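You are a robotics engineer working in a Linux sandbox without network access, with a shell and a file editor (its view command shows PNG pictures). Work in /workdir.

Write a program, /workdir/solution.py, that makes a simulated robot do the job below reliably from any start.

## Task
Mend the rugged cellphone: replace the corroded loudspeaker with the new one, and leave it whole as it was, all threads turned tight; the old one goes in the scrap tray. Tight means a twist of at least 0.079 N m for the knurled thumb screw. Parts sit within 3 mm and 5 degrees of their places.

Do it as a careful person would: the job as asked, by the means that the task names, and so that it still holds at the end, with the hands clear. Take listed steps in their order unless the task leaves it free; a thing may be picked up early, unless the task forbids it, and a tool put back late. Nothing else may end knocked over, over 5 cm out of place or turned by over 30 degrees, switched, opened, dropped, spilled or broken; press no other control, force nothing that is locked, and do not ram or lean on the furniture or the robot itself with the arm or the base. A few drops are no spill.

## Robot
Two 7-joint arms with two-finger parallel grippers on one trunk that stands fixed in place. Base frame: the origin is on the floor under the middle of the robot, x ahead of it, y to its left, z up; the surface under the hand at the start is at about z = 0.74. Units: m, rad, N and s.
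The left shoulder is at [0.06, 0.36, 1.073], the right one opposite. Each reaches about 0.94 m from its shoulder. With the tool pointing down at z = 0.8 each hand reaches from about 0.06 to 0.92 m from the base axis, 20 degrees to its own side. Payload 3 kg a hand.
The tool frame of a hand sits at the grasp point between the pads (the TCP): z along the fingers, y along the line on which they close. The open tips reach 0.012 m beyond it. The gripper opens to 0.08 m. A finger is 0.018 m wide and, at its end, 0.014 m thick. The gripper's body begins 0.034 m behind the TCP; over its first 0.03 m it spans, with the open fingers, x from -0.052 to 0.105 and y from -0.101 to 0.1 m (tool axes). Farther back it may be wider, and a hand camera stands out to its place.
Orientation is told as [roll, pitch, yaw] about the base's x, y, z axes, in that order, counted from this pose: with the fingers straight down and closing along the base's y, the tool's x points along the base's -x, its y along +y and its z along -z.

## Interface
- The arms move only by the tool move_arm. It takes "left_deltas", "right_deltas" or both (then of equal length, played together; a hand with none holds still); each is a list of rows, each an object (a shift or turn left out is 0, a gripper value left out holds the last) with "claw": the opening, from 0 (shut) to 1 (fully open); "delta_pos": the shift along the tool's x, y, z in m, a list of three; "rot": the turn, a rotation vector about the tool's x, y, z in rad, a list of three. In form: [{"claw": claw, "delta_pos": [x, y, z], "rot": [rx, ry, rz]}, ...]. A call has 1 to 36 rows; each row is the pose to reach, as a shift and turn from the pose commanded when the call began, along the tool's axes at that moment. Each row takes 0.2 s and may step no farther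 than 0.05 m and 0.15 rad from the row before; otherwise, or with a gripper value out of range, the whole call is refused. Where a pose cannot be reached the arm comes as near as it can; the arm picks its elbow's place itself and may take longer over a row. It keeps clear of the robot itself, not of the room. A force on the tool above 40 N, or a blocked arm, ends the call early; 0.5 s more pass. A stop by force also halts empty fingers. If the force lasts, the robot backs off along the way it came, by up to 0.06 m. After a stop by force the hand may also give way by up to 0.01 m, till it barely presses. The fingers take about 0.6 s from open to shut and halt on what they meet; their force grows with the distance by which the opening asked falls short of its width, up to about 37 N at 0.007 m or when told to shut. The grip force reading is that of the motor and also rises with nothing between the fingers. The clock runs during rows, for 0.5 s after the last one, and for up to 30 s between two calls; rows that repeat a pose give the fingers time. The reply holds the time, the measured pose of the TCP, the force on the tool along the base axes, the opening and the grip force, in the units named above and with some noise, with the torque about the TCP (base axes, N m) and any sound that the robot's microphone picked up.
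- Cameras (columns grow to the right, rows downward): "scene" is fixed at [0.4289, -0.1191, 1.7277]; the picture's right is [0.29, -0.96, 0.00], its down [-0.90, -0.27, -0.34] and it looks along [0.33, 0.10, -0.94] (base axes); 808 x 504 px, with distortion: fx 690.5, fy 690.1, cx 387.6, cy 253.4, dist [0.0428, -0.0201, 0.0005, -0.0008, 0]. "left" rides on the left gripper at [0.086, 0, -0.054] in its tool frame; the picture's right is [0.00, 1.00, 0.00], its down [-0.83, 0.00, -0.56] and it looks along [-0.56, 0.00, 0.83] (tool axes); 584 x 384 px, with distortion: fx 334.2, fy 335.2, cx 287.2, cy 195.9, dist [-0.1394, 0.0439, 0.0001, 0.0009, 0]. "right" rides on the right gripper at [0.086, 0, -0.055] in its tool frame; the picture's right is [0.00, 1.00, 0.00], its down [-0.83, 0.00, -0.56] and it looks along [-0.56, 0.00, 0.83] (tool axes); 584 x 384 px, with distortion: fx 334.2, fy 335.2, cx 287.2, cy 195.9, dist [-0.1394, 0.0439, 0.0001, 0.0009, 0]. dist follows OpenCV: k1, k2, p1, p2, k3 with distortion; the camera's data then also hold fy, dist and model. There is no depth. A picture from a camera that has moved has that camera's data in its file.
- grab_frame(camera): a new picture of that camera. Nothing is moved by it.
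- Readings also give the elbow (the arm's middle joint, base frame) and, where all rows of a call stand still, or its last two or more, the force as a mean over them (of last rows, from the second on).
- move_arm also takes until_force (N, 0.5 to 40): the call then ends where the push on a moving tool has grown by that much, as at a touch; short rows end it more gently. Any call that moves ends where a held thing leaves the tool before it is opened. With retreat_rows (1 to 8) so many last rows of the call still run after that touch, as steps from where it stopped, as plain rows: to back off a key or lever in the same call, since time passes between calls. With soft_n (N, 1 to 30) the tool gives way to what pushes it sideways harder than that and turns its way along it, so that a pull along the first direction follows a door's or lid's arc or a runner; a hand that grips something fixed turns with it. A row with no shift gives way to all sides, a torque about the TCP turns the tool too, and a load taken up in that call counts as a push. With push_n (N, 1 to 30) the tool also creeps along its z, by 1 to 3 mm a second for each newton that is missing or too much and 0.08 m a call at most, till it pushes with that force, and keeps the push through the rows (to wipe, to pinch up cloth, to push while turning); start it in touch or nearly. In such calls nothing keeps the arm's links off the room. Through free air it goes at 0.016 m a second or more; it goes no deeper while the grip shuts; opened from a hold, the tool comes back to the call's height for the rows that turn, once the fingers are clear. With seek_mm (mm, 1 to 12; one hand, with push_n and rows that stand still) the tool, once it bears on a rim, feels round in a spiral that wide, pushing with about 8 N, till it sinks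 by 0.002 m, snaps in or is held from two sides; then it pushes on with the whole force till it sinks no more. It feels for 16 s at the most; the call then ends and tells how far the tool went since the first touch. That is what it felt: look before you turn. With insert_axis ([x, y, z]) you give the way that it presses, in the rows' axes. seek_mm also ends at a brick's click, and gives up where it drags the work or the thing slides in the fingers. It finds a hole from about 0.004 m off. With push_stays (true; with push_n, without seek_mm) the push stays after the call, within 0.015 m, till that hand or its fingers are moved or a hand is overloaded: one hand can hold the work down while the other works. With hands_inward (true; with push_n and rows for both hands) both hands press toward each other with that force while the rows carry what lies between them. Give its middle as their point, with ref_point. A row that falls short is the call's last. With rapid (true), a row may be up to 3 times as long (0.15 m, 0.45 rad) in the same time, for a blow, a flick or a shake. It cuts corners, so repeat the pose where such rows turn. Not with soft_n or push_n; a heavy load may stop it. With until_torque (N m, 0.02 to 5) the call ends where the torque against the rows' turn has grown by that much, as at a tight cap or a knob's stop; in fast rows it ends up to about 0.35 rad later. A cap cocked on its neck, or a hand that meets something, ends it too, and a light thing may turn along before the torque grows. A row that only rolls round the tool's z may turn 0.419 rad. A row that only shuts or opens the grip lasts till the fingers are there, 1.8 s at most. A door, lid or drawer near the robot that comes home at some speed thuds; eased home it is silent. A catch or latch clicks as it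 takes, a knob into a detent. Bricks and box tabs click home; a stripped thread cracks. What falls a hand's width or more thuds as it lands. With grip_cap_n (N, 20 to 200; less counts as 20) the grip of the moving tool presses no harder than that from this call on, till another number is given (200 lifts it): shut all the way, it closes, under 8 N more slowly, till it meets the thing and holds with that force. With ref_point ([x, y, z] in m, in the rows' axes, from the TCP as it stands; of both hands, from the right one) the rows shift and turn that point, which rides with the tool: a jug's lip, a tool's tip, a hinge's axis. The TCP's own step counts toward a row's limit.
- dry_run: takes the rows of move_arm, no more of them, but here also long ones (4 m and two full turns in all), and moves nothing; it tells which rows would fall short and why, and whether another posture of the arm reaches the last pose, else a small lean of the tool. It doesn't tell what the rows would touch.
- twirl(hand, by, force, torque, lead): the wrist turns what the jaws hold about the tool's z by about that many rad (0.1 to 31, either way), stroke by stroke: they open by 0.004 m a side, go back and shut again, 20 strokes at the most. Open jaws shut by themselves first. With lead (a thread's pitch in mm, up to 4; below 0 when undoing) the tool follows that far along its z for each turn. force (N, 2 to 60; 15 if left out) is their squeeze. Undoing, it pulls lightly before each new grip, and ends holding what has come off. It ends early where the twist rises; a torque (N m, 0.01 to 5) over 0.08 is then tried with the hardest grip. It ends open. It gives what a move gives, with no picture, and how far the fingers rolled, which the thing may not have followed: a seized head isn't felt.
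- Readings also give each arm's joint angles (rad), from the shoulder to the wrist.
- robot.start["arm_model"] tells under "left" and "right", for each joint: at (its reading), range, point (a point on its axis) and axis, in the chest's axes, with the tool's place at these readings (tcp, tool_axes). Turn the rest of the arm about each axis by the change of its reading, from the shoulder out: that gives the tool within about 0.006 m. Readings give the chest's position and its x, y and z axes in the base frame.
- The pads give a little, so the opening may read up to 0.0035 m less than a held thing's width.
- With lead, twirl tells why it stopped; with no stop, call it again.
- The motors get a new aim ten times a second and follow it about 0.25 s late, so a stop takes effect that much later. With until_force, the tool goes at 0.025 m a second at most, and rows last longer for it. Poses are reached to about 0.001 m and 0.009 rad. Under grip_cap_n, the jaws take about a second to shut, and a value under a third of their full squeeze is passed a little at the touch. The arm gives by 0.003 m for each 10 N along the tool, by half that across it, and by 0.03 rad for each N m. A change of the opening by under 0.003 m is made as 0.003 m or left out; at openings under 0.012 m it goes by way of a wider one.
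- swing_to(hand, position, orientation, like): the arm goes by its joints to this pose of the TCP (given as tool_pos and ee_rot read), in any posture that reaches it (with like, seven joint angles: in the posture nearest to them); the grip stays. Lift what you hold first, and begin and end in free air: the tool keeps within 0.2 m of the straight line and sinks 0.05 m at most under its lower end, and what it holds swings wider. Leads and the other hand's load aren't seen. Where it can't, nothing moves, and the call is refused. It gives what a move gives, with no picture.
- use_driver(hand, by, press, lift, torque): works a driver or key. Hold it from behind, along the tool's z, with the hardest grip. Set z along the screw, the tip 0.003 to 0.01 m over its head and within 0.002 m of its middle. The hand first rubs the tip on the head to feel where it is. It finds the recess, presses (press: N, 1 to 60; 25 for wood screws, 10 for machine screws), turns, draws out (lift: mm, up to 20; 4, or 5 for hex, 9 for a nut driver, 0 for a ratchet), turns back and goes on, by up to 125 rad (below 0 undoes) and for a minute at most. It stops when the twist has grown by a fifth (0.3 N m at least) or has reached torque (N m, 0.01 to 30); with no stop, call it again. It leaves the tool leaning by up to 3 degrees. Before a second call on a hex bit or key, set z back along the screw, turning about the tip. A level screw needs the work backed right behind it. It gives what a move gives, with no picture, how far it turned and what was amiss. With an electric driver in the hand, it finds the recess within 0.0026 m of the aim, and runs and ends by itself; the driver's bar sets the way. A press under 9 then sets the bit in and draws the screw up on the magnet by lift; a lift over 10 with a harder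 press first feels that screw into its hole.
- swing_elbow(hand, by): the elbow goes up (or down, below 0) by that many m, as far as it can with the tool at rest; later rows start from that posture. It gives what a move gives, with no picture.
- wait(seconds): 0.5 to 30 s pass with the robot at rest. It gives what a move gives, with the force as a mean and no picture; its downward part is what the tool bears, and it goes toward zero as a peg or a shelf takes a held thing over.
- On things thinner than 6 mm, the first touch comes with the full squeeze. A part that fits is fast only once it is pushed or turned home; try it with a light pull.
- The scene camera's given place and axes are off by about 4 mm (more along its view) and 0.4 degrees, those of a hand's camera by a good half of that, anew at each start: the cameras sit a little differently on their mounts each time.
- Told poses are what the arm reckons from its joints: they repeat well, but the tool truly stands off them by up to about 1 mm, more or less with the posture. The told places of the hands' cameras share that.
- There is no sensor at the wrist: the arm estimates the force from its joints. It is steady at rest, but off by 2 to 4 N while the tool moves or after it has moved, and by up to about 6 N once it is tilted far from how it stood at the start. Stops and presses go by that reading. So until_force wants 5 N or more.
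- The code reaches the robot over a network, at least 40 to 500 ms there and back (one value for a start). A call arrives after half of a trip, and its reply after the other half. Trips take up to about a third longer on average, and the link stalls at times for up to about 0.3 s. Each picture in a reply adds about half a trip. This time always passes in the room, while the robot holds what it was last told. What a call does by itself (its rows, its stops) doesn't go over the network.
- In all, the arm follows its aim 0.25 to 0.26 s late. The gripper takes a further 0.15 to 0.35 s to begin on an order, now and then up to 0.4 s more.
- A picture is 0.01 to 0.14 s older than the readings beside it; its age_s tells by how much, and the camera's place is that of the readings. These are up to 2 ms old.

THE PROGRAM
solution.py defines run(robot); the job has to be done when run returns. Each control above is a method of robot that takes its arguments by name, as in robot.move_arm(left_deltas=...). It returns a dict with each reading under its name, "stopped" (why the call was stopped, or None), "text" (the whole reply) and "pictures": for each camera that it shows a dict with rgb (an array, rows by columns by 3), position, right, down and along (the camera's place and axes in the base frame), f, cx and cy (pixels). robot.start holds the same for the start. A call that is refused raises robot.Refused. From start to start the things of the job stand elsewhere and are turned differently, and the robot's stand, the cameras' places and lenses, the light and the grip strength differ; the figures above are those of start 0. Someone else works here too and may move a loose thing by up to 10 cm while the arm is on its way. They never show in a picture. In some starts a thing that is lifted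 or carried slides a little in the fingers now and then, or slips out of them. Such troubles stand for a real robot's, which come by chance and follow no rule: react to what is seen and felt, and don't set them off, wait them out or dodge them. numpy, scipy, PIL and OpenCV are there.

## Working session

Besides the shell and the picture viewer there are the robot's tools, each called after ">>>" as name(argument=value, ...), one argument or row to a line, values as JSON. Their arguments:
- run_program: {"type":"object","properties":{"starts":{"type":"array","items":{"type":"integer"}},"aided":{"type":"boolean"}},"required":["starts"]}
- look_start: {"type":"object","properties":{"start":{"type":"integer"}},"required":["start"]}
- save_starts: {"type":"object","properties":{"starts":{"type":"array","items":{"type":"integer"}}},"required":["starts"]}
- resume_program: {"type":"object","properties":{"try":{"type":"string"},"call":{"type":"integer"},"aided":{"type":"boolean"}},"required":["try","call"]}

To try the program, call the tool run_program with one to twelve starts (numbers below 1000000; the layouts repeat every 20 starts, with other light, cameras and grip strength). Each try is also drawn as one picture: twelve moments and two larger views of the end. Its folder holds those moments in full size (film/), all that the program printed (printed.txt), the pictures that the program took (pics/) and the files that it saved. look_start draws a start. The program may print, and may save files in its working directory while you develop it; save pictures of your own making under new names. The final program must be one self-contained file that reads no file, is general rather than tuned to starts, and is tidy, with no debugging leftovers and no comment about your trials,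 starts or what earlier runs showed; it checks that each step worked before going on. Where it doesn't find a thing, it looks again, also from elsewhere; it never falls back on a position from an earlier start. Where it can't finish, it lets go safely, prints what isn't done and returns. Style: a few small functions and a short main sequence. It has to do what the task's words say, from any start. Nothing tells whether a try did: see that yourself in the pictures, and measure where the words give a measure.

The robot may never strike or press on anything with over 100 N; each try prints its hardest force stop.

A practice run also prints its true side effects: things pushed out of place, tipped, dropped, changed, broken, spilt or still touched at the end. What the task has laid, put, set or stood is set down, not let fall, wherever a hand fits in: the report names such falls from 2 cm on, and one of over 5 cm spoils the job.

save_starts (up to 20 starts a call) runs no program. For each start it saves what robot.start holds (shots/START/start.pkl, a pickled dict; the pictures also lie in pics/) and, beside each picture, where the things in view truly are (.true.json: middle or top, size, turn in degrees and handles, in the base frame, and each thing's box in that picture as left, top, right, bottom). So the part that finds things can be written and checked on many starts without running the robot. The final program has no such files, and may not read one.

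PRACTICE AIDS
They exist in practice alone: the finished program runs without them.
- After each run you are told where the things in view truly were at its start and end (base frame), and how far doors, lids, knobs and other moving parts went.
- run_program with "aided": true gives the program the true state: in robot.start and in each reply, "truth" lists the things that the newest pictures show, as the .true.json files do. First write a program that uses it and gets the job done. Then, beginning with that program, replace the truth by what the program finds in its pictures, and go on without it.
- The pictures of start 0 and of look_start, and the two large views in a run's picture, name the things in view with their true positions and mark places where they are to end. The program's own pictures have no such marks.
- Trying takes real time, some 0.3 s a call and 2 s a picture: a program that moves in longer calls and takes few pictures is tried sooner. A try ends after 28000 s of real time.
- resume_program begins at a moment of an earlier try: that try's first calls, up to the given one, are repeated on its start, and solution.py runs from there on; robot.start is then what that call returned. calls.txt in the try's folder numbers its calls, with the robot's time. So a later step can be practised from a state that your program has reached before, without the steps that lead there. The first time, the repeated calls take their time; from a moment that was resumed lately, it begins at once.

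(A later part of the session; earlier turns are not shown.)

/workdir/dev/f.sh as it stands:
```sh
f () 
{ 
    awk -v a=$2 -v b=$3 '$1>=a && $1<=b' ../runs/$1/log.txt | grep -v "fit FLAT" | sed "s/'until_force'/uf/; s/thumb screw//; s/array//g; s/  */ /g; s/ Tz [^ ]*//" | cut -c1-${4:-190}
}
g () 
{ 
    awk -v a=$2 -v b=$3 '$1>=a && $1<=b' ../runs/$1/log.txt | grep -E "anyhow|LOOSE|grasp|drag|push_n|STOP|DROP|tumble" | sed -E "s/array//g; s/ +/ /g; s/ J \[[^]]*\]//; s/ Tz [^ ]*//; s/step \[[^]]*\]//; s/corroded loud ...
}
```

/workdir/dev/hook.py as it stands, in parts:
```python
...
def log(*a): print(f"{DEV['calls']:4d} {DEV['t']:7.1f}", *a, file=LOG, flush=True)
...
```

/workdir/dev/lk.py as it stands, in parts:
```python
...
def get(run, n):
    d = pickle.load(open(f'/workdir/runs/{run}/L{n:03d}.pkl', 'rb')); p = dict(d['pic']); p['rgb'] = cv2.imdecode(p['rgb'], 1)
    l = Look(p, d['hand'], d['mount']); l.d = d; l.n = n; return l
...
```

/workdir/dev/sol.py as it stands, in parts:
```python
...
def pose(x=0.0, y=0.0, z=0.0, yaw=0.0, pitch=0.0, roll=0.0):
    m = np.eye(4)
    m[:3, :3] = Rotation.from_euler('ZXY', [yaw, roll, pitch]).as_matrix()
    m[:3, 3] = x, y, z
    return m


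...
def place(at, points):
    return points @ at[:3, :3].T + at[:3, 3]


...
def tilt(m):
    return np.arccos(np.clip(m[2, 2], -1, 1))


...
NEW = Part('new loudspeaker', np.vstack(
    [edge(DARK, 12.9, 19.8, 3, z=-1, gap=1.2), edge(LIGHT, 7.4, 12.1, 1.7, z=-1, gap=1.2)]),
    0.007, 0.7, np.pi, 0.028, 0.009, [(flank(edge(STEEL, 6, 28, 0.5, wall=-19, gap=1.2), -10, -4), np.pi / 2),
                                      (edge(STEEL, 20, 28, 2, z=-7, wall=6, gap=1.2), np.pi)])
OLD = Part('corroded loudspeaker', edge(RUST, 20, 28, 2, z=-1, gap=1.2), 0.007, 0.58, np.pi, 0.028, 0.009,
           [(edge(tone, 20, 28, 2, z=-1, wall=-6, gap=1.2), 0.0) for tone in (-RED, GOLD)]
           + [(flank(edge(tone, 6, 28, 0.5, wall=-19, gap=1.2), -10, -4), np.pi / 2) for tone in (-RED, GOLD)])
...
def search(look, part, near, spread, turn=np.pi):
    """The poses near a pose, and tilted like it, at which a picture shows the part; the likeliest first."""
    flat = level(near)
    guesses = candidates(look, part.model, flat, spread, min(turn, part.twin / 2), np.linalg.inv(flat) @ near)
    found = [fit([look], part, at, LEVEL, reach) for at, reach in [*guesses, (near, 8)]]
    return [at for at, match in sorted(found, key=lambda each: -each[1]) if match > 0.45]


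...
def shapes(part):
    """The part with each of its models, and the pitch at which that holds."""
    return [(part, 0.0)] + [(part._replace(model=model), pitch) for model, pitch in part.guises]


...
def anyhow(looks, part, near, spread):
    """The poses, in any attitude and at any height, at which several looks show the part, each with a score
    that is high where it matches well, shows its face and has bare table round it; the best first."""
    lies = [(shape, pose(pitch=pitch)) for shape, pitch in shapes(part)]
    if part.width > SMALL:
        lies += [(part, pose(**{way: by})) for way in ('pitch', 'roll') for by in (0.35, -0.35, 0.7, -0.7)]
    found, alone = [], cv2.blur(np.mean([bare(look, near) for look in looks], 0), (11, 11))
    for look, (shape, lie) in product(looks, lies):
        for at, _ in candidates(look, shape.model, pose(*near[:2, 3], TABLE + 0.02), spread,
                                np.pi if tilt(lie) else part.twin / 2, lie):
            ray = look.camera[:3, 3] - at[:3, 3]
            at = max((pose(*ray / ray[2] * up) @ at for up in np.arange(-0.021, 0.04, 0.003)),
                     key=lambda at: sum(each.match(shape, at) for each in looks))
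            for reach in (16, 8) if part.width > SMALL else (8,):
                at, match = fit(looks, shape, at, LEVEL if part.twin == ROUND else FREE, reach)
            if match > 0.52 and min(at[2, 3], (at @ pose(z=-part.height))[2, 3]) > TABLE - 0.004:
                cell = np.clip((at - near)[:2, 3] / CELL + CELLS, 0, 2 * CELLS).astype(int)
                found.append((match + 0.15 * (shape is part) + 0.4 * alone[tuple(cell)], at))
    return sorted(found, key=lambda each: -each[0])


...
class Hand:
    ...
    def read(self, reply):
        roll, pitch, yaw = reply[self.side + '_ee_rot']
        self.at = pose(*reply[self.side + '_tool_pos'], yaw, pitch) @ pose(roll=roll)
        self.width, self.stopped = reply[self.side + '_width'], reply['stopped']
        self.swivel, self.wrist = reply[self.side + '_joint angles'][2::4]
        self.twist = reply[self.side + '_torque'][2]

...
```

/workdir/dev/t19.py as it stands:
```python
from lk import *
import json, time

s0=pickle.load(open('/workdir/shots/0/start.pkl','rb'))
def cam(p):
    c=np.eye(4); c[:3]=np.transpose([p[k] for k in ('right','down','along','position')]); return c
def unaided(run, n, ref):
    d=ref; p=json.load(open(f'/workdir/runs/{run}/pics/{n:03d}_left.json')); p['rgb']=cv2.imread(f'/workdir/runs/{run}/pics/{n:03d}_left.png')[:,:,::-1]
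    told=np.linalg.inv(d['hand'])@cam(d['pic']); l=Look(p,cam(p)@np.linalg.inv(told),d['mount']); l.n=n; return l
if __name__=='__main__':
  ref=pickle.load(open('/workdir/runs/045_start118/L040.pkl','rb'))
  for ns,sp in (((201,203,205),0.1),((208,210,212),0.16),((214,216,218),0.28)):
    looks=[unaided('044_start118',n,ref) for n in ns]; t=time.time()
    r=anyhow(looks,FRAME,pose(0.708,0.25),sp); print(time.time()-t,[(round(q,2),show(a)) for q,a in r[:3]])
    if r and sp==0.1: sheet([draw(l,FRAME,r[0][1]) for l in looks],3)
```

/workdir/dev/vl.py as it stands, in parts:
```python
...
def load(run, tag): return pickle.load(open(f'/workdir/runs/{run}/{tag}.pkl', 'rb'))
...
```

```bash
cd /workdir/dev; . ./f.sh; g 049_start123 228 320; echo; g 049_start122 190 300; ls ../runs/049_start123/film
```

```text
 228 778.3 DROPPED battery hand [573.8 191.4 801.4 -41.1 -0.1 0.1] true [564, 176, 761, 1.0, 42]
 237 788.8 anyhow battery [64, 65, 66] [(1.13, ([560.4, 175.2, 763.6, 0.6, -42.2, -0.2]))] true [564, 176, 761, 1.0, 42]
 245 827.1 anyhow battery [67, 68, 69] [(1.1, ([560.9, 175.2, 763.0, 0.5, -41.7, -0.3]))] true [564, 176, 761, 1.0, 42]
 249 865.0 move_ l 21 {uf: 8} [555.7 175.0 772.3 0.8 -33.5 -0.3] F [-0.7 -0.2 3.2] w 0.0521 g 0.0 STOP 
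 251 867.8 grasp NOGRIP battery [556.9 175.2 767.5 0.5 -34.4 -0.2] true [564, 176, 761, 1.0, 42]
 259 878.2 anyhow battery [71, 72, 73] [(1.1, ([560.6, 175.2, 763.2, 0.5, -42.1, -0.3]))] true [564, 176, 761, 1.0, 42]
 261 911.7 move_ l 21 {uf: 8} [555.6 175.5 773.4 0.7 -34.1 -0.4] F [ 0.3 -0.9 1.6] w 0.0451 g 0.0 STOP 
 263 914.5 grasp NOGRIP battery [556.5 175.2 767.6 0.5 -34.4 -0.2] true [564, 176, 761, 1.0, 42]
 267 922.8 move_ l 25 {uf: 6} [562.7 174.6 785.8 0.2 0.1 -0.1] F [-0.6 -0.3 0.2] w 0.0 g 28.5 STOP 
 268 930.6 move_ l 36 {'push_n': 7, uf: 12} [535.1 210.9 760.0 0.3 0.1 -0.1] F [ 0.0 -0.7 0.8] w 0.0 g 28.6 
 269 933.2 drag [560.6 175.2 763.2 0.5 -42.1 -0.3] [532.3 210.9 763.2 0.5 -42.1 -0.3] true [564, 179, 761, 0.0, 42]
 278 943.2 anyhow battery [75, 76, 77] [(1.07, ([560.3, 178.1, 763.8, 0.0, -41.8, -0.4]))] true [564, 179, 761, 0.0, 42]
 285 976.7 anyhow battery [78, 79, 80] [(1.07, ([560.2, 178.0, 764.0, -0.6, -41.5, -1.0]))] true [564, 179, 761, 0.0, 42]
 292 1014.7 anyhow battery [81, 82, 83] [(1.07, ([560.1, 177.8, 763.8, -0.5, -41.6, -0.9]))] true [564, 179, 761, 0.0, 42]
 294 1037.5 move_ l 25 {uf: 8} [562.7 174.5 793.4 11.4 -24.4 25.0] F [0.0 2.1 4.2] w 0.0514 g 0.1 STOP 
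 296 1039.6 grasp NOGRIP battery [565.2 179.2 757.1 22.3 -26.5 22.8] true [564, 179, 761, 1.0, 42]
 303 1047.3 anyhow battery [84, 85, 86] [(1.1, ([560.3, 178.7, 763.5, 1.2, -42.3, -0.3]))] true [564, 179, 761, 1.0, 42]
 305 1079.8 move_ l 21 {uf: 8} [554.7 178.2 772.4 1.4 -33.5 -0.5] F [1.1 0.0 2.0] w 0.0446 g 0.0 STOP 
 307 1082.6 grasp NOGRIP battery [556.3 178.7 767.9 1.2 -34.4 -0.3] true [564, 179, 761, 1.0, 42]
 311 1091.1 move_ l 25 {uf: 6} [562.7 179.1 785.7 1.2 0.1 0.3] F [-2.0 -0.1 0.7] w 0.0 g 27.8 STOP 
 312 1098.9 move_ l 36 {'push_n': 7, uf: 12} [534.8 214.7 758.1 1.2 0.1 0.3] F [-0.5 0.0 1.0] w 0.0 g 27.7 
 313 1101.4 drag [560.3 178.7 763.5 1.2 -42.3 -0.3] [532.0 215.3 763.5 1.2 -42.3 -0.3] true [564, 180, 761, 0.0, 42]

 190 662.4 DROPPED battery hand [518.4 -25.0 801.1 42.3 0.1 -0.2] true [513, -10, 761, -3.0, 41]
 198 670.3 anyhow battery [58, 59, 60] [(1.04, ([509.9, -9.8, 763.2, -2.9, -41.8, -0.1]))] true [513, -10, 761, -3.0, 41]
 204 706.9 anyhow battery [61, 62, 63] [(1.01, ([509.8, -9.8, 763.2, -2.9, -42.0, -0.1]))] true [513, -10, 761, -3.0, 41]
 208 746.7 move_ l 21 {uf: 8} [505.0 -9.5 772.7 -6.8 -33.7 -0.3] F [ 0.2 -0.2 3.1] w 0.0521 g 0.0 STOP 
 210 749.4 grasp NOGRIP battery [505.8 -9.6 767.7 -2.9 -34.4 -0.1] true [513, -10, 761, -3.0, 41]
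 217 756.0 anyhow battery [65, 66, 67] [(0.99, ([510.0, -9.8, 763.2, -2.9, -42.4, -0.1]))] true [513, -10, 761, -3.0, 41]
 219 791.8 move_ l 21 {uf: 8} [505.1 -9.6 772.9 -2.8 -33.8 0.2] F [-1.1 -1.6 -1.5] w 0.0448 g 0.2 STOP 
 221 794.6 grasp NOGRIP battery [506.0 -9.6 767.6 -2.8 -34.4 -0.1] true [513, -10, 761, -3.0, 41]
 226 804.2 move_ l 25 {uf: 6} [512.1 -10.3 785.3 -2.8 0.0 0.1] F [-1.0 -2.3 -1.4] w 0.0 g 23.1 STOP 
 227 805.4 move_ l 36 {'push_n': 7, uf: 12} [511.3 -11.0 785.0 -2.7 -0.2 0.2] F [-0.4 -1.6 -1.2] w 0.0 g 23.1 STOP 
 228 806.9 drag [510.0 -9.8 763.2 -2.9 -42.4 -0.1] [508.8 -10.7 763.2 -2.9 -42.4 -0.1] true [513, -10, 761, -2.0, 41]
 234 813.6 anyhow battery [69, 70, 71] [(1.01, ([510.0, -9.8, 763.2, -2.2, -41.5, -0.3]))] true [513, -10, 761, -2.0, 41]
 240 848.0 anyhow battery [72, 73, 74] [(1.04, ([509.9, -9.9, 763.5, -2.1, -41.6, -0.0]))] true [513, -10, 761, -2.0, 41]
 246 884.1 anyhow battery [75, 76, 77] [(1.04, ([510.0, -9.7, 764.5, -2.4, -42.4, -0.2]))] true [513, -10, 761, -2.0, 41]
 248 907.7 move_ l 20 {uf: 8} [513.5 -13.2 791.4 -81.2 12.1 32.1] F [-1.1 0.1 0.4] w 0.0517 g 0.1 STOP 
 250 909.7 grasp NOGRIP battery [516.6 -11.3 768.3 -88.7 14.3 31.6] true [513, -10, 761, -2.0, 41]
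 256 917.6 anyhow battery [78, 79, 80] [(1.03, ([510.1, -9.8, 763.0, -1.9, -41.7, -0.2]))] true [513, -10, 761, -2.0, 41]
 262 952.3 anyhow battery [81, 82, 83] [(1.04, ([509.9, -9.7, 763.9, -1.8, -41.8, -0.1]))] true [513, -10, 761, -2.0, 41]
 268 987.1 anyhow battery [84, 85, 86] [(1.05, ([510.2, -9.7, 765.0, -2.1, -42.6, -0.3]))] true [513, -10, 761, -2.0, 41]
00_0s.png
01_27s.png
02_49s.png
03_87s.png
04_276s.png
05_348s.png
06_436s.png
07_633s.png
08_821s.png
09_1091s.png
10_1387s.png
11_1665s.png
```

```bash
cd /workdir/dev; . ./f.sh; f 049_start124 278 400 170 | tail -75
```

```text
 285 881.8 move_ l 8 [534.7 -69.9 869.6 -0.1 0.2 0.2] J [45 31 -3 3 40] F [ 1.1 0.0 -3.4] w 0.0798 g 0.0 
 287 884.2 move_ l 7 [538.4 -56.3 869.7 -34.3 0.1 -0.1] J [40 30 1 -1 7] F [-0.5 -0.4 -1.8] w 0.0798 g 0.0 
 288 884.2 anyhow corroded loudspeaker [84, 85, 86] [(1.35, ([564.7, -45.2, 747.0, -36.7, -1.1, -1.3])), (1.35, ([564.7, -45.2, 747.0, -36.7, -1.1, -1.3]))] true [565, -4
 289 895.8 move_ l 4 [540.7 -77.4 827.5 -36.6 -0.2 0.2] J [41 36 1 -2 7] F [-1.5 1.0 -0.5] w 0.0798 g 0.1 
 291 897.6 move_ l 4 [565.2 -45.0 807.5 -37.1 -0.2 0.2] J [38 38 1 -2 3] F [ 0.6 -0.5 -0.6] w 0.0798 g 0.1 
 292 897.6 fit LOOSE corroded loudspeaker [87, 88] [565.2 -45.3 746.8 -37.2 -1.0 -1.2] 0.97 step [ 0.2 0.1 -0.2 0.1 0.1 0.1] true [565, -45, 743, -37.0, 0]
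 293 900.2 move_ l 8 [ 536.9 -170.0 827.7 -0.4 -0.1 0.0] J [52 46 -4 4 45] F [-0.8 0.9 -0.8] w 0.0798 g 0.0 
 295 902.0 move_ l 4 [ 538.1 -130.9 807.8 0.1 0.0 0.0] J [50 44 -5 5 43] F [-0.9 0.5 -0.3] w 0.0798 g 0.0 
 296 902.0 fit LOOSE scrap tray [89, 90] [ 537.7 -130.4 761.7 -0.0 -0.6 -0.1] 0.97 step [-0.3 -0.2 0.0 -0.1 -0.6 -0.1] true [538, -130, 751, -90.0, 0]
 297 904.6 move_ l 8 [541.4 -77.4 827.6 -36.7 -0.1 -0.1] J [40 36 2 -2 7] F [ 0.3 0.2 -2.4] w 0.0798 g 0.0 
 299 906.5 move_ l 4 [564.5 -45.0 807.6 -36.6 -0.1 -0.1] J [37 38 2 -2 3] F [-1.0 1.2 -0.6] w 0.0798 g 0.0 
 300 906.5 fit LOOSE corroded loudspeaker [91, 92] [565.1 -45.3 746.7 -37.0 -0.7 -0.9] 0.96 step [ 0.2 0.1 -0.6 -0.9 -0.7 -0.4] true [565, -45, 743, -37.0, 0]
 301 908.4 move_ l 2 [564.6 -45.1 807.7 -36.7 0.3 -0.3] J [37 38 2 -2 3] F [-0.1 1.3 -0.4] w 0.0418 g 0.1 
 302 913.2 move_ l 25 {uf: 8} [565.1 -45.9 773.9 -36.5 -0.2 -0.3] J [37 43 2 -2 3] F [ 0.9 -2.8 -1.6] w 0.0418 g 0.3 STOP 
 303 914.1 move_ l 1 [565.0 -46.0 774.2 -36.4 0.1 0.1] J [37 43 2 -2 4] F [ 1.0 -2.4 -1.1] w 0.0418 g 0.1 
 304 916.1 move_ l 6 {uf: 20} [565.2 -45.8 807.1 -36.4 0.1 0.1] J [37 39 2 -2 4] F [-0.4 -0.6 -0.2] w 0.0418 g 0.0 
 304 916.1 grasp NOGRIP corroded loudspeaker [564.9 -45.3 756.0 -36.5 -0.0 -0.0] true [565, -45, 743, -37.0, 0]
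 305 917.6 move_ l 4 [541.3 -77.9 826.7 -36.5 0.1 0.1] J [40 37 3 -3 8] F [-0.8 -0.5 0.1] w 0.0798 g 0.1 
 307 919.4 move_ l 4 [564.3 -45.8 807.5 -36.4 0.1 0.1] J [37 38 2 -2 4] F [-1.7 -0.3 0.1] w 0.0798 g 0.1 
 308 919.4 fit LOOSE corroded loudspeaker [93, 94] [564.9 -45.4 747.0 -37.3 -0.9 -1.4] 0.96 step [ 0.0 0.1 -0.1 -1.4 -0.9 -0.7] true [565, -45, 743, -37.0, 0]
 309 922.4 move_ l 10 [ 421.0 -45.7 1070.3 -0.1 0.0 -0.2] J [46 -1 3 0 48] F [-1.1 -0.8 -0.9] w 0.0798 g 0.1 
 311 925.0 move_ l 8 [ 226.3 -46.0 1145.3 0.0 0.2 0.2] J [ 55 -22 11 5 64] F [-0.6 -1.4 -1.8] w 0.0798 g 0.1 
 313 927.6 move_ l 8 [ 421.6 -45.1 1070.4 -0.1 0.2 0.2] J [45 -1 3 0 48] F [1.8 0.7 0.9] w 0.0798 g 0.0 
 315 930.4 move_ l 9 [565.4 -44.7 807.7 53.6 0.1 -0.3] J [45 39 -6 7 88] F [0.0 0.9 0.7] w 0.0274 g 0.0 
 316 936.0 move_ l 25 {uf: 8} [565.5 -45.4 757.8 53.6 -0.3 0.0] J [45 45 -6 7 88] F [-0.6 0.2 0.1] w 0.0274 g 0.0 
 317 936.9 move_ l 1 {uf: 8} [565.3 -45.2 755.7 53.6 -0.3 0.0] J [44 45 -6 7 88] F [0.0 1.1 0.1] w 0.0274 g 0.0 
 318 938.2 move_ l 1 [565.4 -45.3 755.9 53.6 -0.3 0.0] J [44 45 -6 7 88] F [0.2 1.0 0.1] w 0.0186 g 38.3 
 318 938.2 grasp ok corroded loudspeaker [564.8 -45.4 756.0 53.5 0.0 -0.0] true [566, -45, 744, -37.0, 0]
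 319 940.6 move_ l 8 {uf: 20} [564.9 -45.5 800.2 53.5 -0.3 0.0] J [45 39 -6 6 89] F [-0.4 0.5 -1.9] w 0.0186 g 37.6 
 320 946.3 move_ l 25 [ 535.7 -174.6 805.0 -58.7 -0.2 -0.1] J [ 36 50 16 -16 -2] F [-1.4 -2.6 -3.8] w 0.0186 g 37.9 
 321 951.2 move_ l 21 [ 513.4 -273.8 808.4 -144.1 -0.2 -0.2] J [ 39 67 28 -29 -79] F [-0.5 -0.5 -1.8] w 0.0186 g 37.9 
 322 956.9 move_ l 25 {uf: 6} [ 512.8 -274.1 758.3 -144.1 -0.1 -0.2] J [ 41 73 27 -30 -79] F [-1.7 1.8 -1.1] w 0.0186 g 38.4 
 323 958.4 move_ l 3 {uf: 6} [ 512.8 -273.9 756.0 -144.0 -0.2 -0.3] J [ 41 74 27 -30 -79] F [-1.1 1.5 -1.2] w 0.0186 g 38.0 STOP 
 324 959.8 move_ l 1 [ 512.8 -273.9 756.0 -144.5 -0.2 -0.3] J [ 41 74 27 -30 -80] F [-1.9 0.6 -1.4] w 0.0338 g 0.0 
 325 962.6 move_ l 9 {uf: 20} [ 513.6 -273.5 807.4 -144.6 -0.2 -0.2] J [ 39 67 28 -29 -80] F [-1.0 0.3 -2.8] w 0.0338 g 0.1 
 325 962.6 tumbled corroded loudspeaker [564.8 -45.4 747.0 53.5 0.0 -0.0] -> [ 512.8 -273.4 750.0 -144.5 0.0 0.0]
 326 963.8 swing l 0 {'by': 0.2} [ 513.8 -273.5 807.7 -144.5 -0.2 -0.2] J [ 44 65 19 -19 -83] F [-1.4 -0.6 -2.1] w 0.0338 g 0.1 ['left hand out of reach, approached as fa
 327 965.3 move_ l 16 [ 506.3 -278.7 811.9 -163.6 -0.1 -0.1] J [ 43 65 22 -22 -100] F [-0.7 -0.2 -3.1] w 0.0798 g 0.0 ['left hand out of reach, approached as far as the a
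 329 969.0 move_ l 13 [ 512.7 -273.9 807.8 125.5 0.0 0.0] J [ 38 68 31 -32 -168] F [-1.6 -0.6 -1.8] w 0.0798 g 0.0 
 330 969.0 fit LOOSE corroded loudspeaker [98, 99] [ 512.9 -273.8 747.5 124.9 -0.2 -1.1] 0.9 step [-0.2 -0.4 0.7 -1.1 -0.2 -0.5] true [513, -273, 743, 125.0, 0]
 331 970.4 move_ l 2 [ 512.6 -273.9 807.6 125.5 0.0 0.0] J [ 38 68 31 -32 -168] F [-1.6 -0.7 -1.7] w 0.0418 g 0.1 
 332 976.1 move_ l 25 {uf: 8} [ 512.4 -274.3 758.0 125.5 -0.1 0.0] J [ 39 74 30 -33 -169] F [-0.2 -1.6 -1.5] w 0.0418 g 0.0 
 333 977.0 move_ l 1 {uf: 8} [ 512.6 -274.4 755.9 125.5 -0.1 0.0] J [ 39 74 30 -33 -169] F [ 1.2 -0.5 -1.7] w 0.0418 g 0.1 
 334 979.0 move_ l 1 [ 512.7 -274.4 756.2 125.1 0.0 0.0] J [ 39 74 30 -33 -169] F [ 0.9 0.3 -2.2] w 0.027 g 38.7 
 334 979.0 grasp ok corroded loudspeaker [ 513.0 -273.8 756.5 125.4 -0.0 -0.0] true [513, -274, 744, 125.0, 0]
 335 981.4 move_ l 8 {uf: 20} [ 512.9 -274.1 799.9 125.1 0.0 0.0] J [ 38 69 31 -32 -169] F [-0.7 0.0 -0.3] w 0.027 g 38.2 
 336 983.1 swing l 0 {'by': 0.2} [ 512.7 -273.7 800.4 125.1 0.0 0.0] J [ 55 64 -1 1 -181] F [-1.8 0.4 -0.2] w 0.027 g 38.1 ['left hand out of reach, approached as far as 
 337 988.8 move_ l 25 [ 524.1 -204.6 800.1 -122.0 -0.1 -0.1] J [ 65 55 -20 21 -82] F [-1.6 0.4 -1.5] w 0.027 g 38.4 
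 338 990.9 move_ l 25 [ 528.2 -183.8 799.7 -88.2 -0.2 -0.2] J [ 69 54 -26 28 -54] F [-2.0 -1.1 -0.3] w 0.0 g 26.8 STOP ['stopped in row 8 (left hand): the held thing left
 339 992.0 move_ l 2 {uf: 20} [ 528.4 -184.1 807.9 -88.3 -0.2 -0.1] J [ 70 53 -26 28 -54] F [-0.7 -0.8 -1.8] w 0.0 g 26.6 
 340 993.1 swing l 0 {'by': 0.2} [ 528.4 -184.1 807.8 -88.3 -0.2 -0.1] J [ 66 52 -21 22 -51] F [-0.8 0.3 -1.7] w 0.0 g 27.5 ['left hand out of reach, approached as far as
 341 997.8 move_ l 20 [ 508.8 -197.7 870.3 34.4 0.0 0.0] J [ 83 52 -42 38 66] F [-1.3 0.0 -0.5] w 0.0798 g 0.0 
 343 999.7 swing l 0 {'by': 0.2} [ 508.9 -197.4 870.1 34.3 -0.1 -0.1] J [ 66 44 -18 16 77] F [-1.7 -0.4 -0.9] w 0.0798 g 0.2 ['left hand out of reach, approached as far a
 344 1002.0 move_ l 8 [ 504.2 -184.4 870.2 0.1 -0.2 -0.1] J [ 61 41 -12 10 45] F [ 0.0 -0.9 -2.9] w 0.0798 g 0.1 
 346 1004.6 move_ l 8 [ 508.7 -170.3 869.5 -34.5 0.2 0.0] J [54 39 -5 5 13] F [-1.7 0.0 -2.7] w 0.0798 g 0.0 
 347 1004.6 anyhow corroded loudspeaker [100, 101, 102] [(1.34, ([ 520.3, -226.0, 747.4, -72.7, -0.7, -1.4])), (1.34, ([ 520.3, -226.0, 747.4, -72.7, -0.7, -1.4]))] true 
 348 1017.2 move_ l 8 [ 481.8 -237.6 827.5 -72.8 -0.2 0.0] J [ 53 50 3 -3 -17] F [ 0.7 0.5 -1.1] w 0.0798 g 0.0 
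 350 1019.1 move_ l 4 [ 520.6 -226.0 807.5 -73.2 -0.1 0.0] J [ 50 55 3 -3 -20] F [-0.3 0.3 -2.8] w 0.0798 g 0.0 
 351 1019.1 fit LOOSE corroded loudspeaker [103, 104] [ 520.7 -226.3 746.6 -73.3 -0.6 -1.3] 0.95 step [ 0.3 0.2 -0.4 0.1 0.2 -0.0] true [521, -225, 743, -73.0, 0]
 352 1022.7 move_ l 13 [538.3 -90.6 827.8 0.0 0.2 -0.2] J [ 55 38 -13 12 36] F [-1.2 0.2 -0.4] w 0.0798 g 0.0 
 354 1024.5 move_ l 4 [ 538.0 -130.7 807.5 0.1 -0.1 -0.1] J [ 56 45 -12 12 39] F [ 0.4 -0.5 0.2] w 0.0798 g 0.0 
 355 1024.5 fit LOOSE scrap tray [105, 106] [ 537.9 -130.9 761.8 0.0 -0.5 0.2] 0.92 step [-0.4 0.2 0.2 0.2 -0.5 0.2] true [538, -130, 751, -90.0, 0]
 356 1028.1 move_ l 13 [ 481.5 -238.1 827.3 -72.7 0.2 0.2] J [ 54 50 2 -2 -17] F [-1.0 0.5 -1.8] w 0.0798 g 0.0 
 358 1029.9 move_ l 4 [ 520.3 -225.7 806.7 -72.6 0.2 0.1] J [ 51 55 1 -2 -20] F [-0.5 -0.1 -1.3] w 0.0798 g 0.1 
 359 1029.9 fit LOOSE corroded loudspeaker [107, 108] [ 520.8 -226.4 746.5 -73.2 -0.7 -1.1] 0.93 step [ 0.3 0.1 -0.7 -1.1 -0.7 -0.7] true [521, -225, 743, -73.0, 0]
 360 1031.3 move_ l 2 [ 520.3 -225.9 807.9 -72.6 0.2 0.2] J [ 51 55 1 -2 -20] F [-0.7 -0.1 -1.5] w 0.0418 g 0.2 
 361 1037.0 move_ l 25 {uf: 8} [ 520.8 -225.9 758.2 -72.6 -0.2 0.0] J [ 50 60 2 -2 -20] F [ 0.6 1.3 -0.3] w 0.0418 g 0.1 
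 362 1037.9 move_ l 1 {uf: 8} [ 520.6 -226.0 756.1 -72.6 -0.2 0.0] J [ 50 60 2 -2 -20] F [0.0 1.0 0.2] w 0.0418 g 0.1 
 363 1039.7 move_ l 1 [ 520.5 -226.1 756.1 -72.6 -0.3 0.0] J [ 50 60 2 -2 -20] F [-0.1 1.0 -0.1] w 0.027 g 38.0 
 363 1039.7 grasp ok corroded loudspeaker [ 520.4 -225.8 756.4 -72.7 0.0 -0.0] true [521, -225, 744, -73.0, 0]
 364 1042.1 move_ l 8 {uf: 20} [ 520.8 -225.7 800.4 -72.6 -0.3 0.0] J [ 50 55 2 -2 -20] F [-1.7 0.5 -2.3] w 0.019 g 0.0 
 365 1042.7 move_ l 2 {uf: 20} [ 520.7 -225.8 800.3 -72.6 -0.3 0.0] J [ 50 55 2 -2 -20] F [-2.1 0.4 -2.6] w 0.0 g 27.9 STOP ['stopped in row 1 (left hand): the held thing
 366 1043.7 move_ l 2 {uf: 20} [ 520.7 -225.9 807.8 -72.6 -0.3 0.0] J [ 50 54 2 -2 -20] F [-0.2 -0.4 -1.8] w 0.0 g 27.5 
 367 1048.0 move_ l 17 [ 450.0 400.0 1000.0 0.1 0.1 0.0] J [ 18 -23 -24 -12 3] F [ 0.3 -0.4 -1.8] w 0.0802 g 0.1 
 367 1048.0 end; cpu 79.627867916
```

```bash
cd /workdir/dev; . ./f.sh; g 049_start126 305 430 200; echo; g 049_start125 100 185 200
```

```text
 305 911.8 DROPPED new loudspeaker hand [611.8 75.3 799.7 -87.8 -0.1 0.4] true [624, 59, 775, -110.0, 51]
 312 922.2 anyhow new loudspeaker [95, 96, 97] [(0.97, ([566.8, 157.8, 753.8, 179.9, 53.4, 0.2]))] true [624, 59, 775, -110.0, 51]
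 318 937.5 anyhow new loudspeaker [98, 99, 100] [(0.81, ([ 563.8, 123.8, 745.3, -179.9, 84.7, -1.6]))] true [624, 59, 775, -110.0, 51]
 324 954.2 fit LOOSE new loudspeaker [101, 102] [ 639.2 171.8 755.5 -169.9 3.8 17.6] 0.4  true [624, 59, 775, -110.0, 51]
 331 966.9 anyhow new loudspeaker [103, 104, 105] [(0.95, ([483.7, 214.3, 751.1, -42.0, 27.9, -1.7]))] true [624, 59, 775, -110.0, 51]
 341 997.1 move_ l 25 {uf: 8} [565.3 95.6 771.4 3.1 -0.2 -0.5] F [-1.8 -1.1 0.9] w 0.0418 g 0.0 STOP 
 343 1000.0 grasp NOGRIP new loudspeaker [564.2 96.2 755.5 3.2 0.0 0.0] true [624, 59, 775, -110.0, 51]
 349 1006.8 anyhow new loudspeaker [109, 110, 111] [(0.91, ([587.6, 86.8, 762.7, -3.9, -4.3, -6.2]))] true [624, 59, 775, -110.0, 51]
 353 1017.5 fit LOOSE new loudspeaker [112, 113] [588.3 87.4 761.9 -5.1 -4.0 -6.7] 0.59  true [624, 59, 775, -110.0, 51]
 355 1024.4 move_ l 25 {uf: 8} [566.9 102.7 771.7 -2.5 0.0 0.0] F [ 0.4 -1.2 1.1] w 0.0345 g 0.0 STOP 
 357 1027.3 grasp NOGRIP new loudspeaker [566.7 103.5 750.6 -2.4 0.0 0.0] true [624, 59, 775, -110.0, 51]
 361 1037.1 move_ l 25 {uf: 6} [567.7 103.9 771.5 -2.2 0.1 0.0] F [-0.2 0.0 1.5] w 0.0 g 24.3 STOP 
 362 1041.4 move_ l 36 {'push_n': 7, uf: 12} [555.8 89.9 764.6 -2.0 0.0 0.0] F [-0.5 0.1 1.0] w 0.0 g 24.3 STOP 
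 363 1043.8 drag [570.7 103.3 746.2 -2.4 96.0 -4.4] [560.0 89.2 746.2 -2.4 96.0 -4.4] true [624, 59, 775, -110.0, 51]
 369 1050.8 anyhow new loudspeaker [115, 116, 117] [(0.88, ([569.7, 96.8, 748.0, -1.5, 93.6, -3.2]))] true [624, 59, 775, -110.0, 51]
 371 1064.2 move_ l 25 {uf: 8} [565.5 113.1 771.5 -0.8 0.0 0.0] F [-0.8 -1.5 0.9] w 0.0418 g 0.3 STOP 
 373 1067.1 grasp NOGRIP new loudspeaker [565.6 113.7 752.4 -0.7 0.0 0.0] true [624, 59, 775, -110.0, 51]
 379 1074.3 anyhow new loudspeaker [118, 119, 120] [(0.85, ([570.8, 96.0, 746.3, 3.5, 96.2, 6.7]))] true [624, 59, 775, -110.0, 51]
 383 1085.5 fit LOOSE new loudspeaker [121, 122] [629.4 150.0 762.7 2.0 -0.8 3.2] 0.58  true [624, 59, 775, -110.0, 51]
 389 1092.5 anyhow new loudspeaker [123, 124, 125] [(0.94, ([489.2, 222.4, 747.7, -41.5, -26.1, 4.3]))] true [624, 59, 775, -110.0, 51]
 393 1101.1 fit LOOSE new loudspeaker [126, 127] [489.3 222.5 747.2 -36.8 -18.7 4.6] 0.53  true [624, 59, 775, -110.0, 51]
 398 1116.3 grasp NOGRIP new loudspeaker [ 502.6 185.6 759.7 -131.9 0.0 0.0] true [624, 59, 775, -110.0, 51]
 402 1132.6 move_ l 25 {uf: 6} [ 502.8 185.5 760.5 -131.9 0.1 -0.1] F [-1.0 -1.4 1.0] w 0.0 g 24.0 STOP 
 403 1140.5 move_ l 36 {'push_n': 7, uf: 12} [ 460.2 179.4 760.4 -131.8 0.3 0.2] F [ 3.5 -0.7 8.0] w 0.0 g 23.7 
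 404 1143.0 drag [ 499.9 182.6 755.9 -131.9 87.1 -0.2] [ 455.2 176.7 755.9 -131.9 87.1 -0.2] true [624, 59, 775, -110.0, 51]
 411 1154.5 anyhow new loudspeaker [129, 130, 131] [(0.98, ([435.7, 213.6, 749.6, -40.8, 17.4, 2.5]))] true [624, 59, 775, -110.0, 51]
 421 1182.5 grasp NOGRIP new loudspeaker [551.6 180.9 768.4 171.5 0.0 0.0] true [624, 59, 775, -110.0, 51]
 430 1197.9 anyhow new loudspeaker [134, 135, 136] [(0.9, ([588.4, 86.6, 762.1, -0.0, -5.6, -0.5]))] true [624, 59, 775, -110.0, 51]

 106 508.5 twirl l 0 {'by': -31, 'force': 20, 'lead': -0.8} [659.0 5.5 800.9 89.7 0.4 -0.2] F [0.9 0.5 0.0] w 0.0151 g 17.7 STOP ['fingers rolled: -9.425', 'strokes: 4', 'stopped: it has come off its 
 110 515.5 DROPPED lower thumb screw hand [647.6 105.1 811.5 41.5 0.4 -0.3] true [738, 285, 754, -90.0, 3]
 117 522.2 anyhow lower thumb screw [34, 35, 36] [] true [738, 285, 754, -90.0, 3]
 123 539.2 anyhow lower thumb screw [37, 38, 39] [(0.75, ([618.1, 144.2, 744.0, 74.4, 90.0, -0.0]))] true [738, 285, 754, -90.0, 3]
 129 553.0 anyhow lower thumb screw [40, 41, 42] [(1.12, ([738.5, 285.9, 760.9, -5.9, -0.0, 0.0]))] true [738, 285, 754, -90.0, 3]
 133 561.5 fit LOOSE screw stand [43, 44] [738.4 260.9 742.5 0.2 -0.1 0.4] 0.93  true [738, 261, 746, -90.0, 0]
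 139 568.3 anyhow lower thumb screw [45, 46, 47] [(0.73, ([616.1, 52.9, 745.9, 1.7, 57.3, -0.0]))] true [738, 285, 754, -90.0, 3]
 145 584.9 anyhow lower thumb screw [48, 49, 50] [] true [738, 285, 754, -90.0, 3]
 151 598.7 anyhow lower thumb screw [51, 52, 53] [(1.19, ([738.6, 286.0, 761.0, -14.1, -0.0, -0.0]))] true [738, 285, 754, -90.0, 3]
 158 614.0 grasp NOGRIP lower thumb screw [596.8 16.8 788.9 -0.3 0.0 0.0] true [738, 285, 754, -90.0, 3]
 164 620.5 anyhow lower thumb screw [55, 56, 57] [] true [738, 285, 754, -90.0, 3]
 170 637.5 anyhow lower thumb screw [58, 59, 60] [(1.03, ([ 551.7, -136.7, 758.9, -3.6, 57.3, -0.0]))] true [738, 285, 754, -90.0, 3]
 172 650.7 move_ l 24 {uf: 8} [ 548.7 -136.9 775.0 -3.5 0.0 0.1] F [ 1.4 1.4 -0.9] w 0.0235 g 0.0 STOP 
 174 653.3 grasp NOGRIP lower thumb screw [ 548.3 -136.5 760.8 -3.6 0.0 0.0] true [130, -190, 54, -110.0, 90]
 178 662.4 move_ l 25 {uf: 6} [ 549.2 -136.6 774.9 0.1 0.1 0.1] F [ 0.7 -1.3 1.6] w 0.0 g 22.4 STOP 
 179 670.2 move_ l 36 {'push_n': 7, uf: 12} [ 507.2 -119.7 759.1 0.1 0.1 0.1] F [0.6 0.3 1.2] w 0.0 g 22.9 
 180 672.7 drag [ 551.7 -136.7 758.9 -3.6 57.3 -0.0] [ 510.1 -119.4 758.9 -3.6 57.3 -0.0] true [130, -190, 54, -110.0, 90]
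```

```bash
cd /workdir/dev; python3 lk.py 049_start126 95 96 97 98; cat t22.py; ls t*.py | tr '\n' ' '
```

```text
from lk import *
import glob, time, re, importlib.util
from multiprocessing import Pool
import sol_v4
from t19 import unaided
jobs=[]; PARTS={p.name:p for p in (SHELL,BATTERY,FRAME)}
for d in sorted(glob.glob('/workdir/runs/025_start*')):
    for x in pickle.load(open(d+'/drops.pkl','rb')):
        if x['true'] and x['part'] in PARTS and x['true'][4]>3: jobs.append((d.split('/')[-1],x['part'],x['looks'][:3],x['true']))
for d in sorted(glob.glob('/workdir/runs/03[6-9]_start*')+glob.glob('/workdir/runs/04[35]_start*')):
    done=set()
    for l in open(d+'/log.txt'):
        m=re.search(r'anyhow (rear shell|battery|inner frame) (\[[\d, ]*\]).* true (\[.*\])',l)
        if m and m.group(3) not in done and eval(m.group(3))[4]>3: done.add(m.group(3)); jobs.append((d.split('/')[-1],m.group(1),eval(m.group(2)),eval(m.group(3))))
for ns in ((201,203,205),(208,210,212),(214,216,218)): jobs.append(('044_start118','inner frame',ns,(708,231,774,89,41)))
def one(job):
    cv2.setNumThreads(1)
    run,name,ns,tr=job; part=PARTS[name]; tr=np.array(tr)
    looks=[unaided(run,n,pickle.load(open('/workdir/runs/045_start118/L040.pkl','rb'))) if run[:3]=='044' else get(run,n) for n in ns]
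    out=f'{run[:3]}_{run[-3:]} {name[:3]} t{tr[4]:3.0f} z{tr[2]:.0f}'
    for f in (sol_v4.anyhow,anyhow):
        t=time.time(); r=f(looks,part,pose(tr[0]/1000-0.03,tr[1]/1000-0.02),0.1)
        c=lambda a: np.linalg.norm(place(a,np.array([0,0,-part.height/2]))*1000-tr[:3])
        out+=' | '+(f'{r[0][0]:.2f} t{np.degrees(tilt(r[0][1])):3.0f} e{c(r[0][1]):3.0f} n{sum(c(a)<6 for _,a in r):2d} bad{sum(c(a)>12 for _,a in r)}' if r else '-')+f' {time.time()-t:.0f}s'
    return out
if __name__=='__main__':
    print(len(jobs))
    for r in Pool(2).imap(one,jobs): print(r,flush=True)
t1.py t10.py t11.py t12.py t13.py t14.py t15.py t16.py t17.py t18.py t19.py t2.py t20.py t21.py t22.py t23.py t3.py t4.py t5.py t6.py t7.py t8.py t9.py tr.py tw.py 
```

View /workdir/dev/a.png

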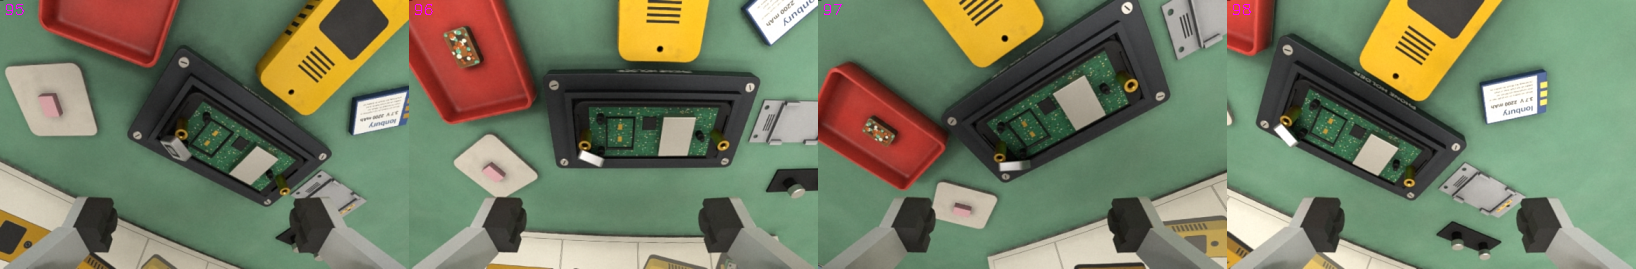

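```bash
cd /workdir/dev; cp sol.py sol_v5.py; cat > t24.py <<'E'
from lk import *
import glob, time, re
from multiprocessing import Pool
import sol_v5
src=open('/workdir/dev/sol_v5.py').read()
def variant(new):
    s=src.replace("    found, alone = [],", new+"\n    found, alone = [],"); g={}; exec(s,g); return g
A=variant("    if part.twin == np.pi:\n        lies += [(shape, pose(pitch=0.8)) for shape, pitch in shapes(part) if pitch == np.pi / 2 or shape is part]")
B=variant("    if part.twin == np.pi:\n        lies += [(shape, pose(pitch=0.8)) for shape, pitch in shapes(part) if pitch == np.pi / 2 or shape is part] + [(part, pose(roll=0.7))]")
jobs=[]; PARTS={p.name:p for p in (OLD,NEW)}
for d in sorted(glob.glob('/workdir/runs/025_start*')):
    for x in pickle.load(open(d+'/drops.pkl','rb')):
        if x['true'] and x['part'] in PARTS: jobs.append((d.split('/')[-1],x['part'],x['looks'][:3],x['true']))
for d in sorted(glob.glob('/workdir/runs/03[6-9]_start*')+glob.glob('/workdir/runs/04[0-35-9]_start*')):
    done=set()
    try: L=open(d+'/log.txt').readlines()
    except: continue
    for l in L:
        m=re.search(r'anyhow (new loudspeaker|corroded loudspeaker) (\[[\d, ]*\]).* true (\[.*\])',l)
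        if m and m.group(3) not in done: done.add(m.group(3)); jobs.append((d.split('/')[-1],m.group(1),eval(m.group(2)),eval(m.group(3))))
def one(job):
    cv2.setNumThreads(1)
    run,name,ns,tr=job; part=PARTS[name]; tr=np.array(tr)
    looks=[get(run,n) for n in ns]
    out=f'{run[:3]}_{run[-3:]} {name[:3]} t{tr[4]:3.0f} z{tr[2]:.0f}'
    for f in (sol_v5.anyhow,A['anyhow'],B['anyhow']):
        t=time.time(); r=f(looks,part,pose(tr[0]/1000-0.03,tr[1]/1000-0.02),0.1)
        c=lambda a: np.linalg.norm(place(a,np.array([0,0,-part.height/2]))*1000-tr[:3])
        out+=' | '+(f'{r[0][0]:.2f} t{np.degrees(tilt(r[0][1])):3.0f} e{c(r[0][1]):3.0f} n{sum(c(a)<6 for _,a in r):2d} bad{sum(c(a)>12 for _,a in r)}' if r else '-')
    return out
if __name__=='__main__':
    jobs=[j for j in jobs if j[3][4]>8 or hash(j[0])%4==0]
    print(len(jobs))
    for r in Pool(2).imap(one,jobs): print(r,flush=True)
E
OMP_NUM_THREADS=1 OPENBLAS_NUM_THREADS=1 timeout 570 python3 t24.py
```

```text
33
025_t60 new t 19 z747 | 1.38 t 17 e  1 n 6 bad3 | 1.38 t 17 e  1 n 9 bad7 | 1.38 t 17 e  1 n11 bad7
025_t61 cor t 90 z754 | 0.98 t 78 e 17 n 7 bad1 | 0.98 t 78 e 17 n 7 bad8 | 0.98 t 78 e 17 n 7 bad8
025_t61 new t180 z743 | 1.00 t  5 e 83 n 1 bad15 | 1.04 t 60 e 63 n 1 bad27 | 1.04 t 60 e 63 n 1 bad35
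025_t63 cor t180 z747 | 0.92 t  5 e  2 n 4 bad0 | 0.92 t  5 e  2 n 8 bad2 | 0.92 t  5 e  2 n 8 bad3
025_t65 cor t163 z748 | 0.80 t 25 e  4 n 2 bad0 | 0.92 t 46 e 77 n 2 bad4 | 0.92 t 46 e 77 n 2 bad6
025_t65 new t  0 z755 | 1.22 t  3 e  2 n 4 bad16 | 1.22 t  3 e  2 n 8 bad27 | 1.22 t  3 e  2 n12 bad30
025_t67 new t180 z748 | 0.76 t 83 e 16 n 0 bad7 | 0.76 t 83 e 16 n 0 bad9 | 0.76 t 83 e 16 n 0 bad9
025_t76 cor t150 z757 | 0.88 t 57 e 37 n 0 bad15 | 0.88 t 57 e 37 n 0 bad22 | 0.88 t 57 e 37 n 0 bad23
025_t76 new t 42 z753 | 1.05 t 23 e  2 n 6 bad8 | 1.11 t 46 e  1 n11 bad17 | 1.11 t 46 e  1 n14 bad22
039_t92 cor t 35 z752 | 1.06 t 23 e  2 n 3 bad0 | 1.06 t 23 e  2 n 3 bad3 | 1.08 t 44 e  3 n 5 bad3
039_t92 cor t  0 z743 | 1.34 t  1 e  1 n 6 bad1 | 1.34 t  1 e  1 n 6 bad3 | 1.34 t  1 e  1 n 7 bad4
039_t92 new t  0 z743 | 1.44 t  3 e  2 n 4 bad2 | 1.44 t  3 e  2 n 6 bad3 | 1.44 t  3 e  2 n10 bad3
039_t94 cor t 43 z749 | 0.96 t 20 e  3 n 3 bad3 | 0.96 t 20 e  3 n 3 bad7 | 0.96 t 20 e  3 n 3 bad8
039_t95 cor t 90 z750 | - | 0.81 t 44 e 32 n 0 bad3 | 0.81 t 44 e 32 n 0 bad5
039_t96 new t 15 z768 | 1.17 t 16 e  1 n 5 bad10 | 1.17 t 16 e  1 n 5 bad17 | 1.17 t 16 e  1 n 7 bad18
039_t96 new t 88 z775 | 0.82 t 90 e 64 n 0 bad12 | 0.89 t 60 e 72 n 0 bad18 | 0.89 t 60 e 72 n 0 bad19
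039_t97 cor t 17 z747 | 0.95 t  5 e  1 n 6 bad1 | 0.95 t  5 e  1 n 7 bad3 | 0.95 t  5 e  1 n 8 bad3
039_t99 cor t180 z743 | 1.31 t  1 e  1 n 6 bad0 | 1.31 t  1 e  1 n 7 bad4 | 1.31 t  1 e  1 n 7 bad5
039_t99 new t 25 z750 | 1.33 t 26 e  1 n 2 bad11 | 1.33 t 26 e  1 n 3 bad16 | 1.33 t 26 e  1 n 5 bad17
040_t96 new t 15 z768 | 1.07 t 35 e 18 n 0 bad24 | 1.13 t 30 e101 n 0 bad34 | 1.13 t 30 e101 n 0 bad43
041_t97 cor t 17 z747 | 0.97 t  7 e  1 n 6 bad0 | 0.97 t  7 e  1 n 8 bad1 | 0.97 t  7 e  1 n10 bad1
042_t96 new t 15 z768 | 1.17 t 16 e  1 n 4 bad7 | 1.17 t 16 e  1 n 4 bad14 | 1.17 t 16 e  1 n 6 bad14
042_t96 new t  0 z767 | 1.17 t  1 e  1 n 3 bad11 | 1.17 t  1 e  1 n 6 bad16 | 1.17 t  1 e  1 n 8 bad17
043_104 new t 24 z752 | 1.25 t 24 e  1 n 2 bad3 | 1.25 t 24 e  1 n 5 bad9 | 1.25 t 24 e  1 n 6 bad9
049_126 new t 51 z775 | 0.81 t  7 e 48 n 0 bad11 | 0.83 t 21 e 69 n 2 bad19 | 0.83 t 21 e 69 n 2 bad20
```

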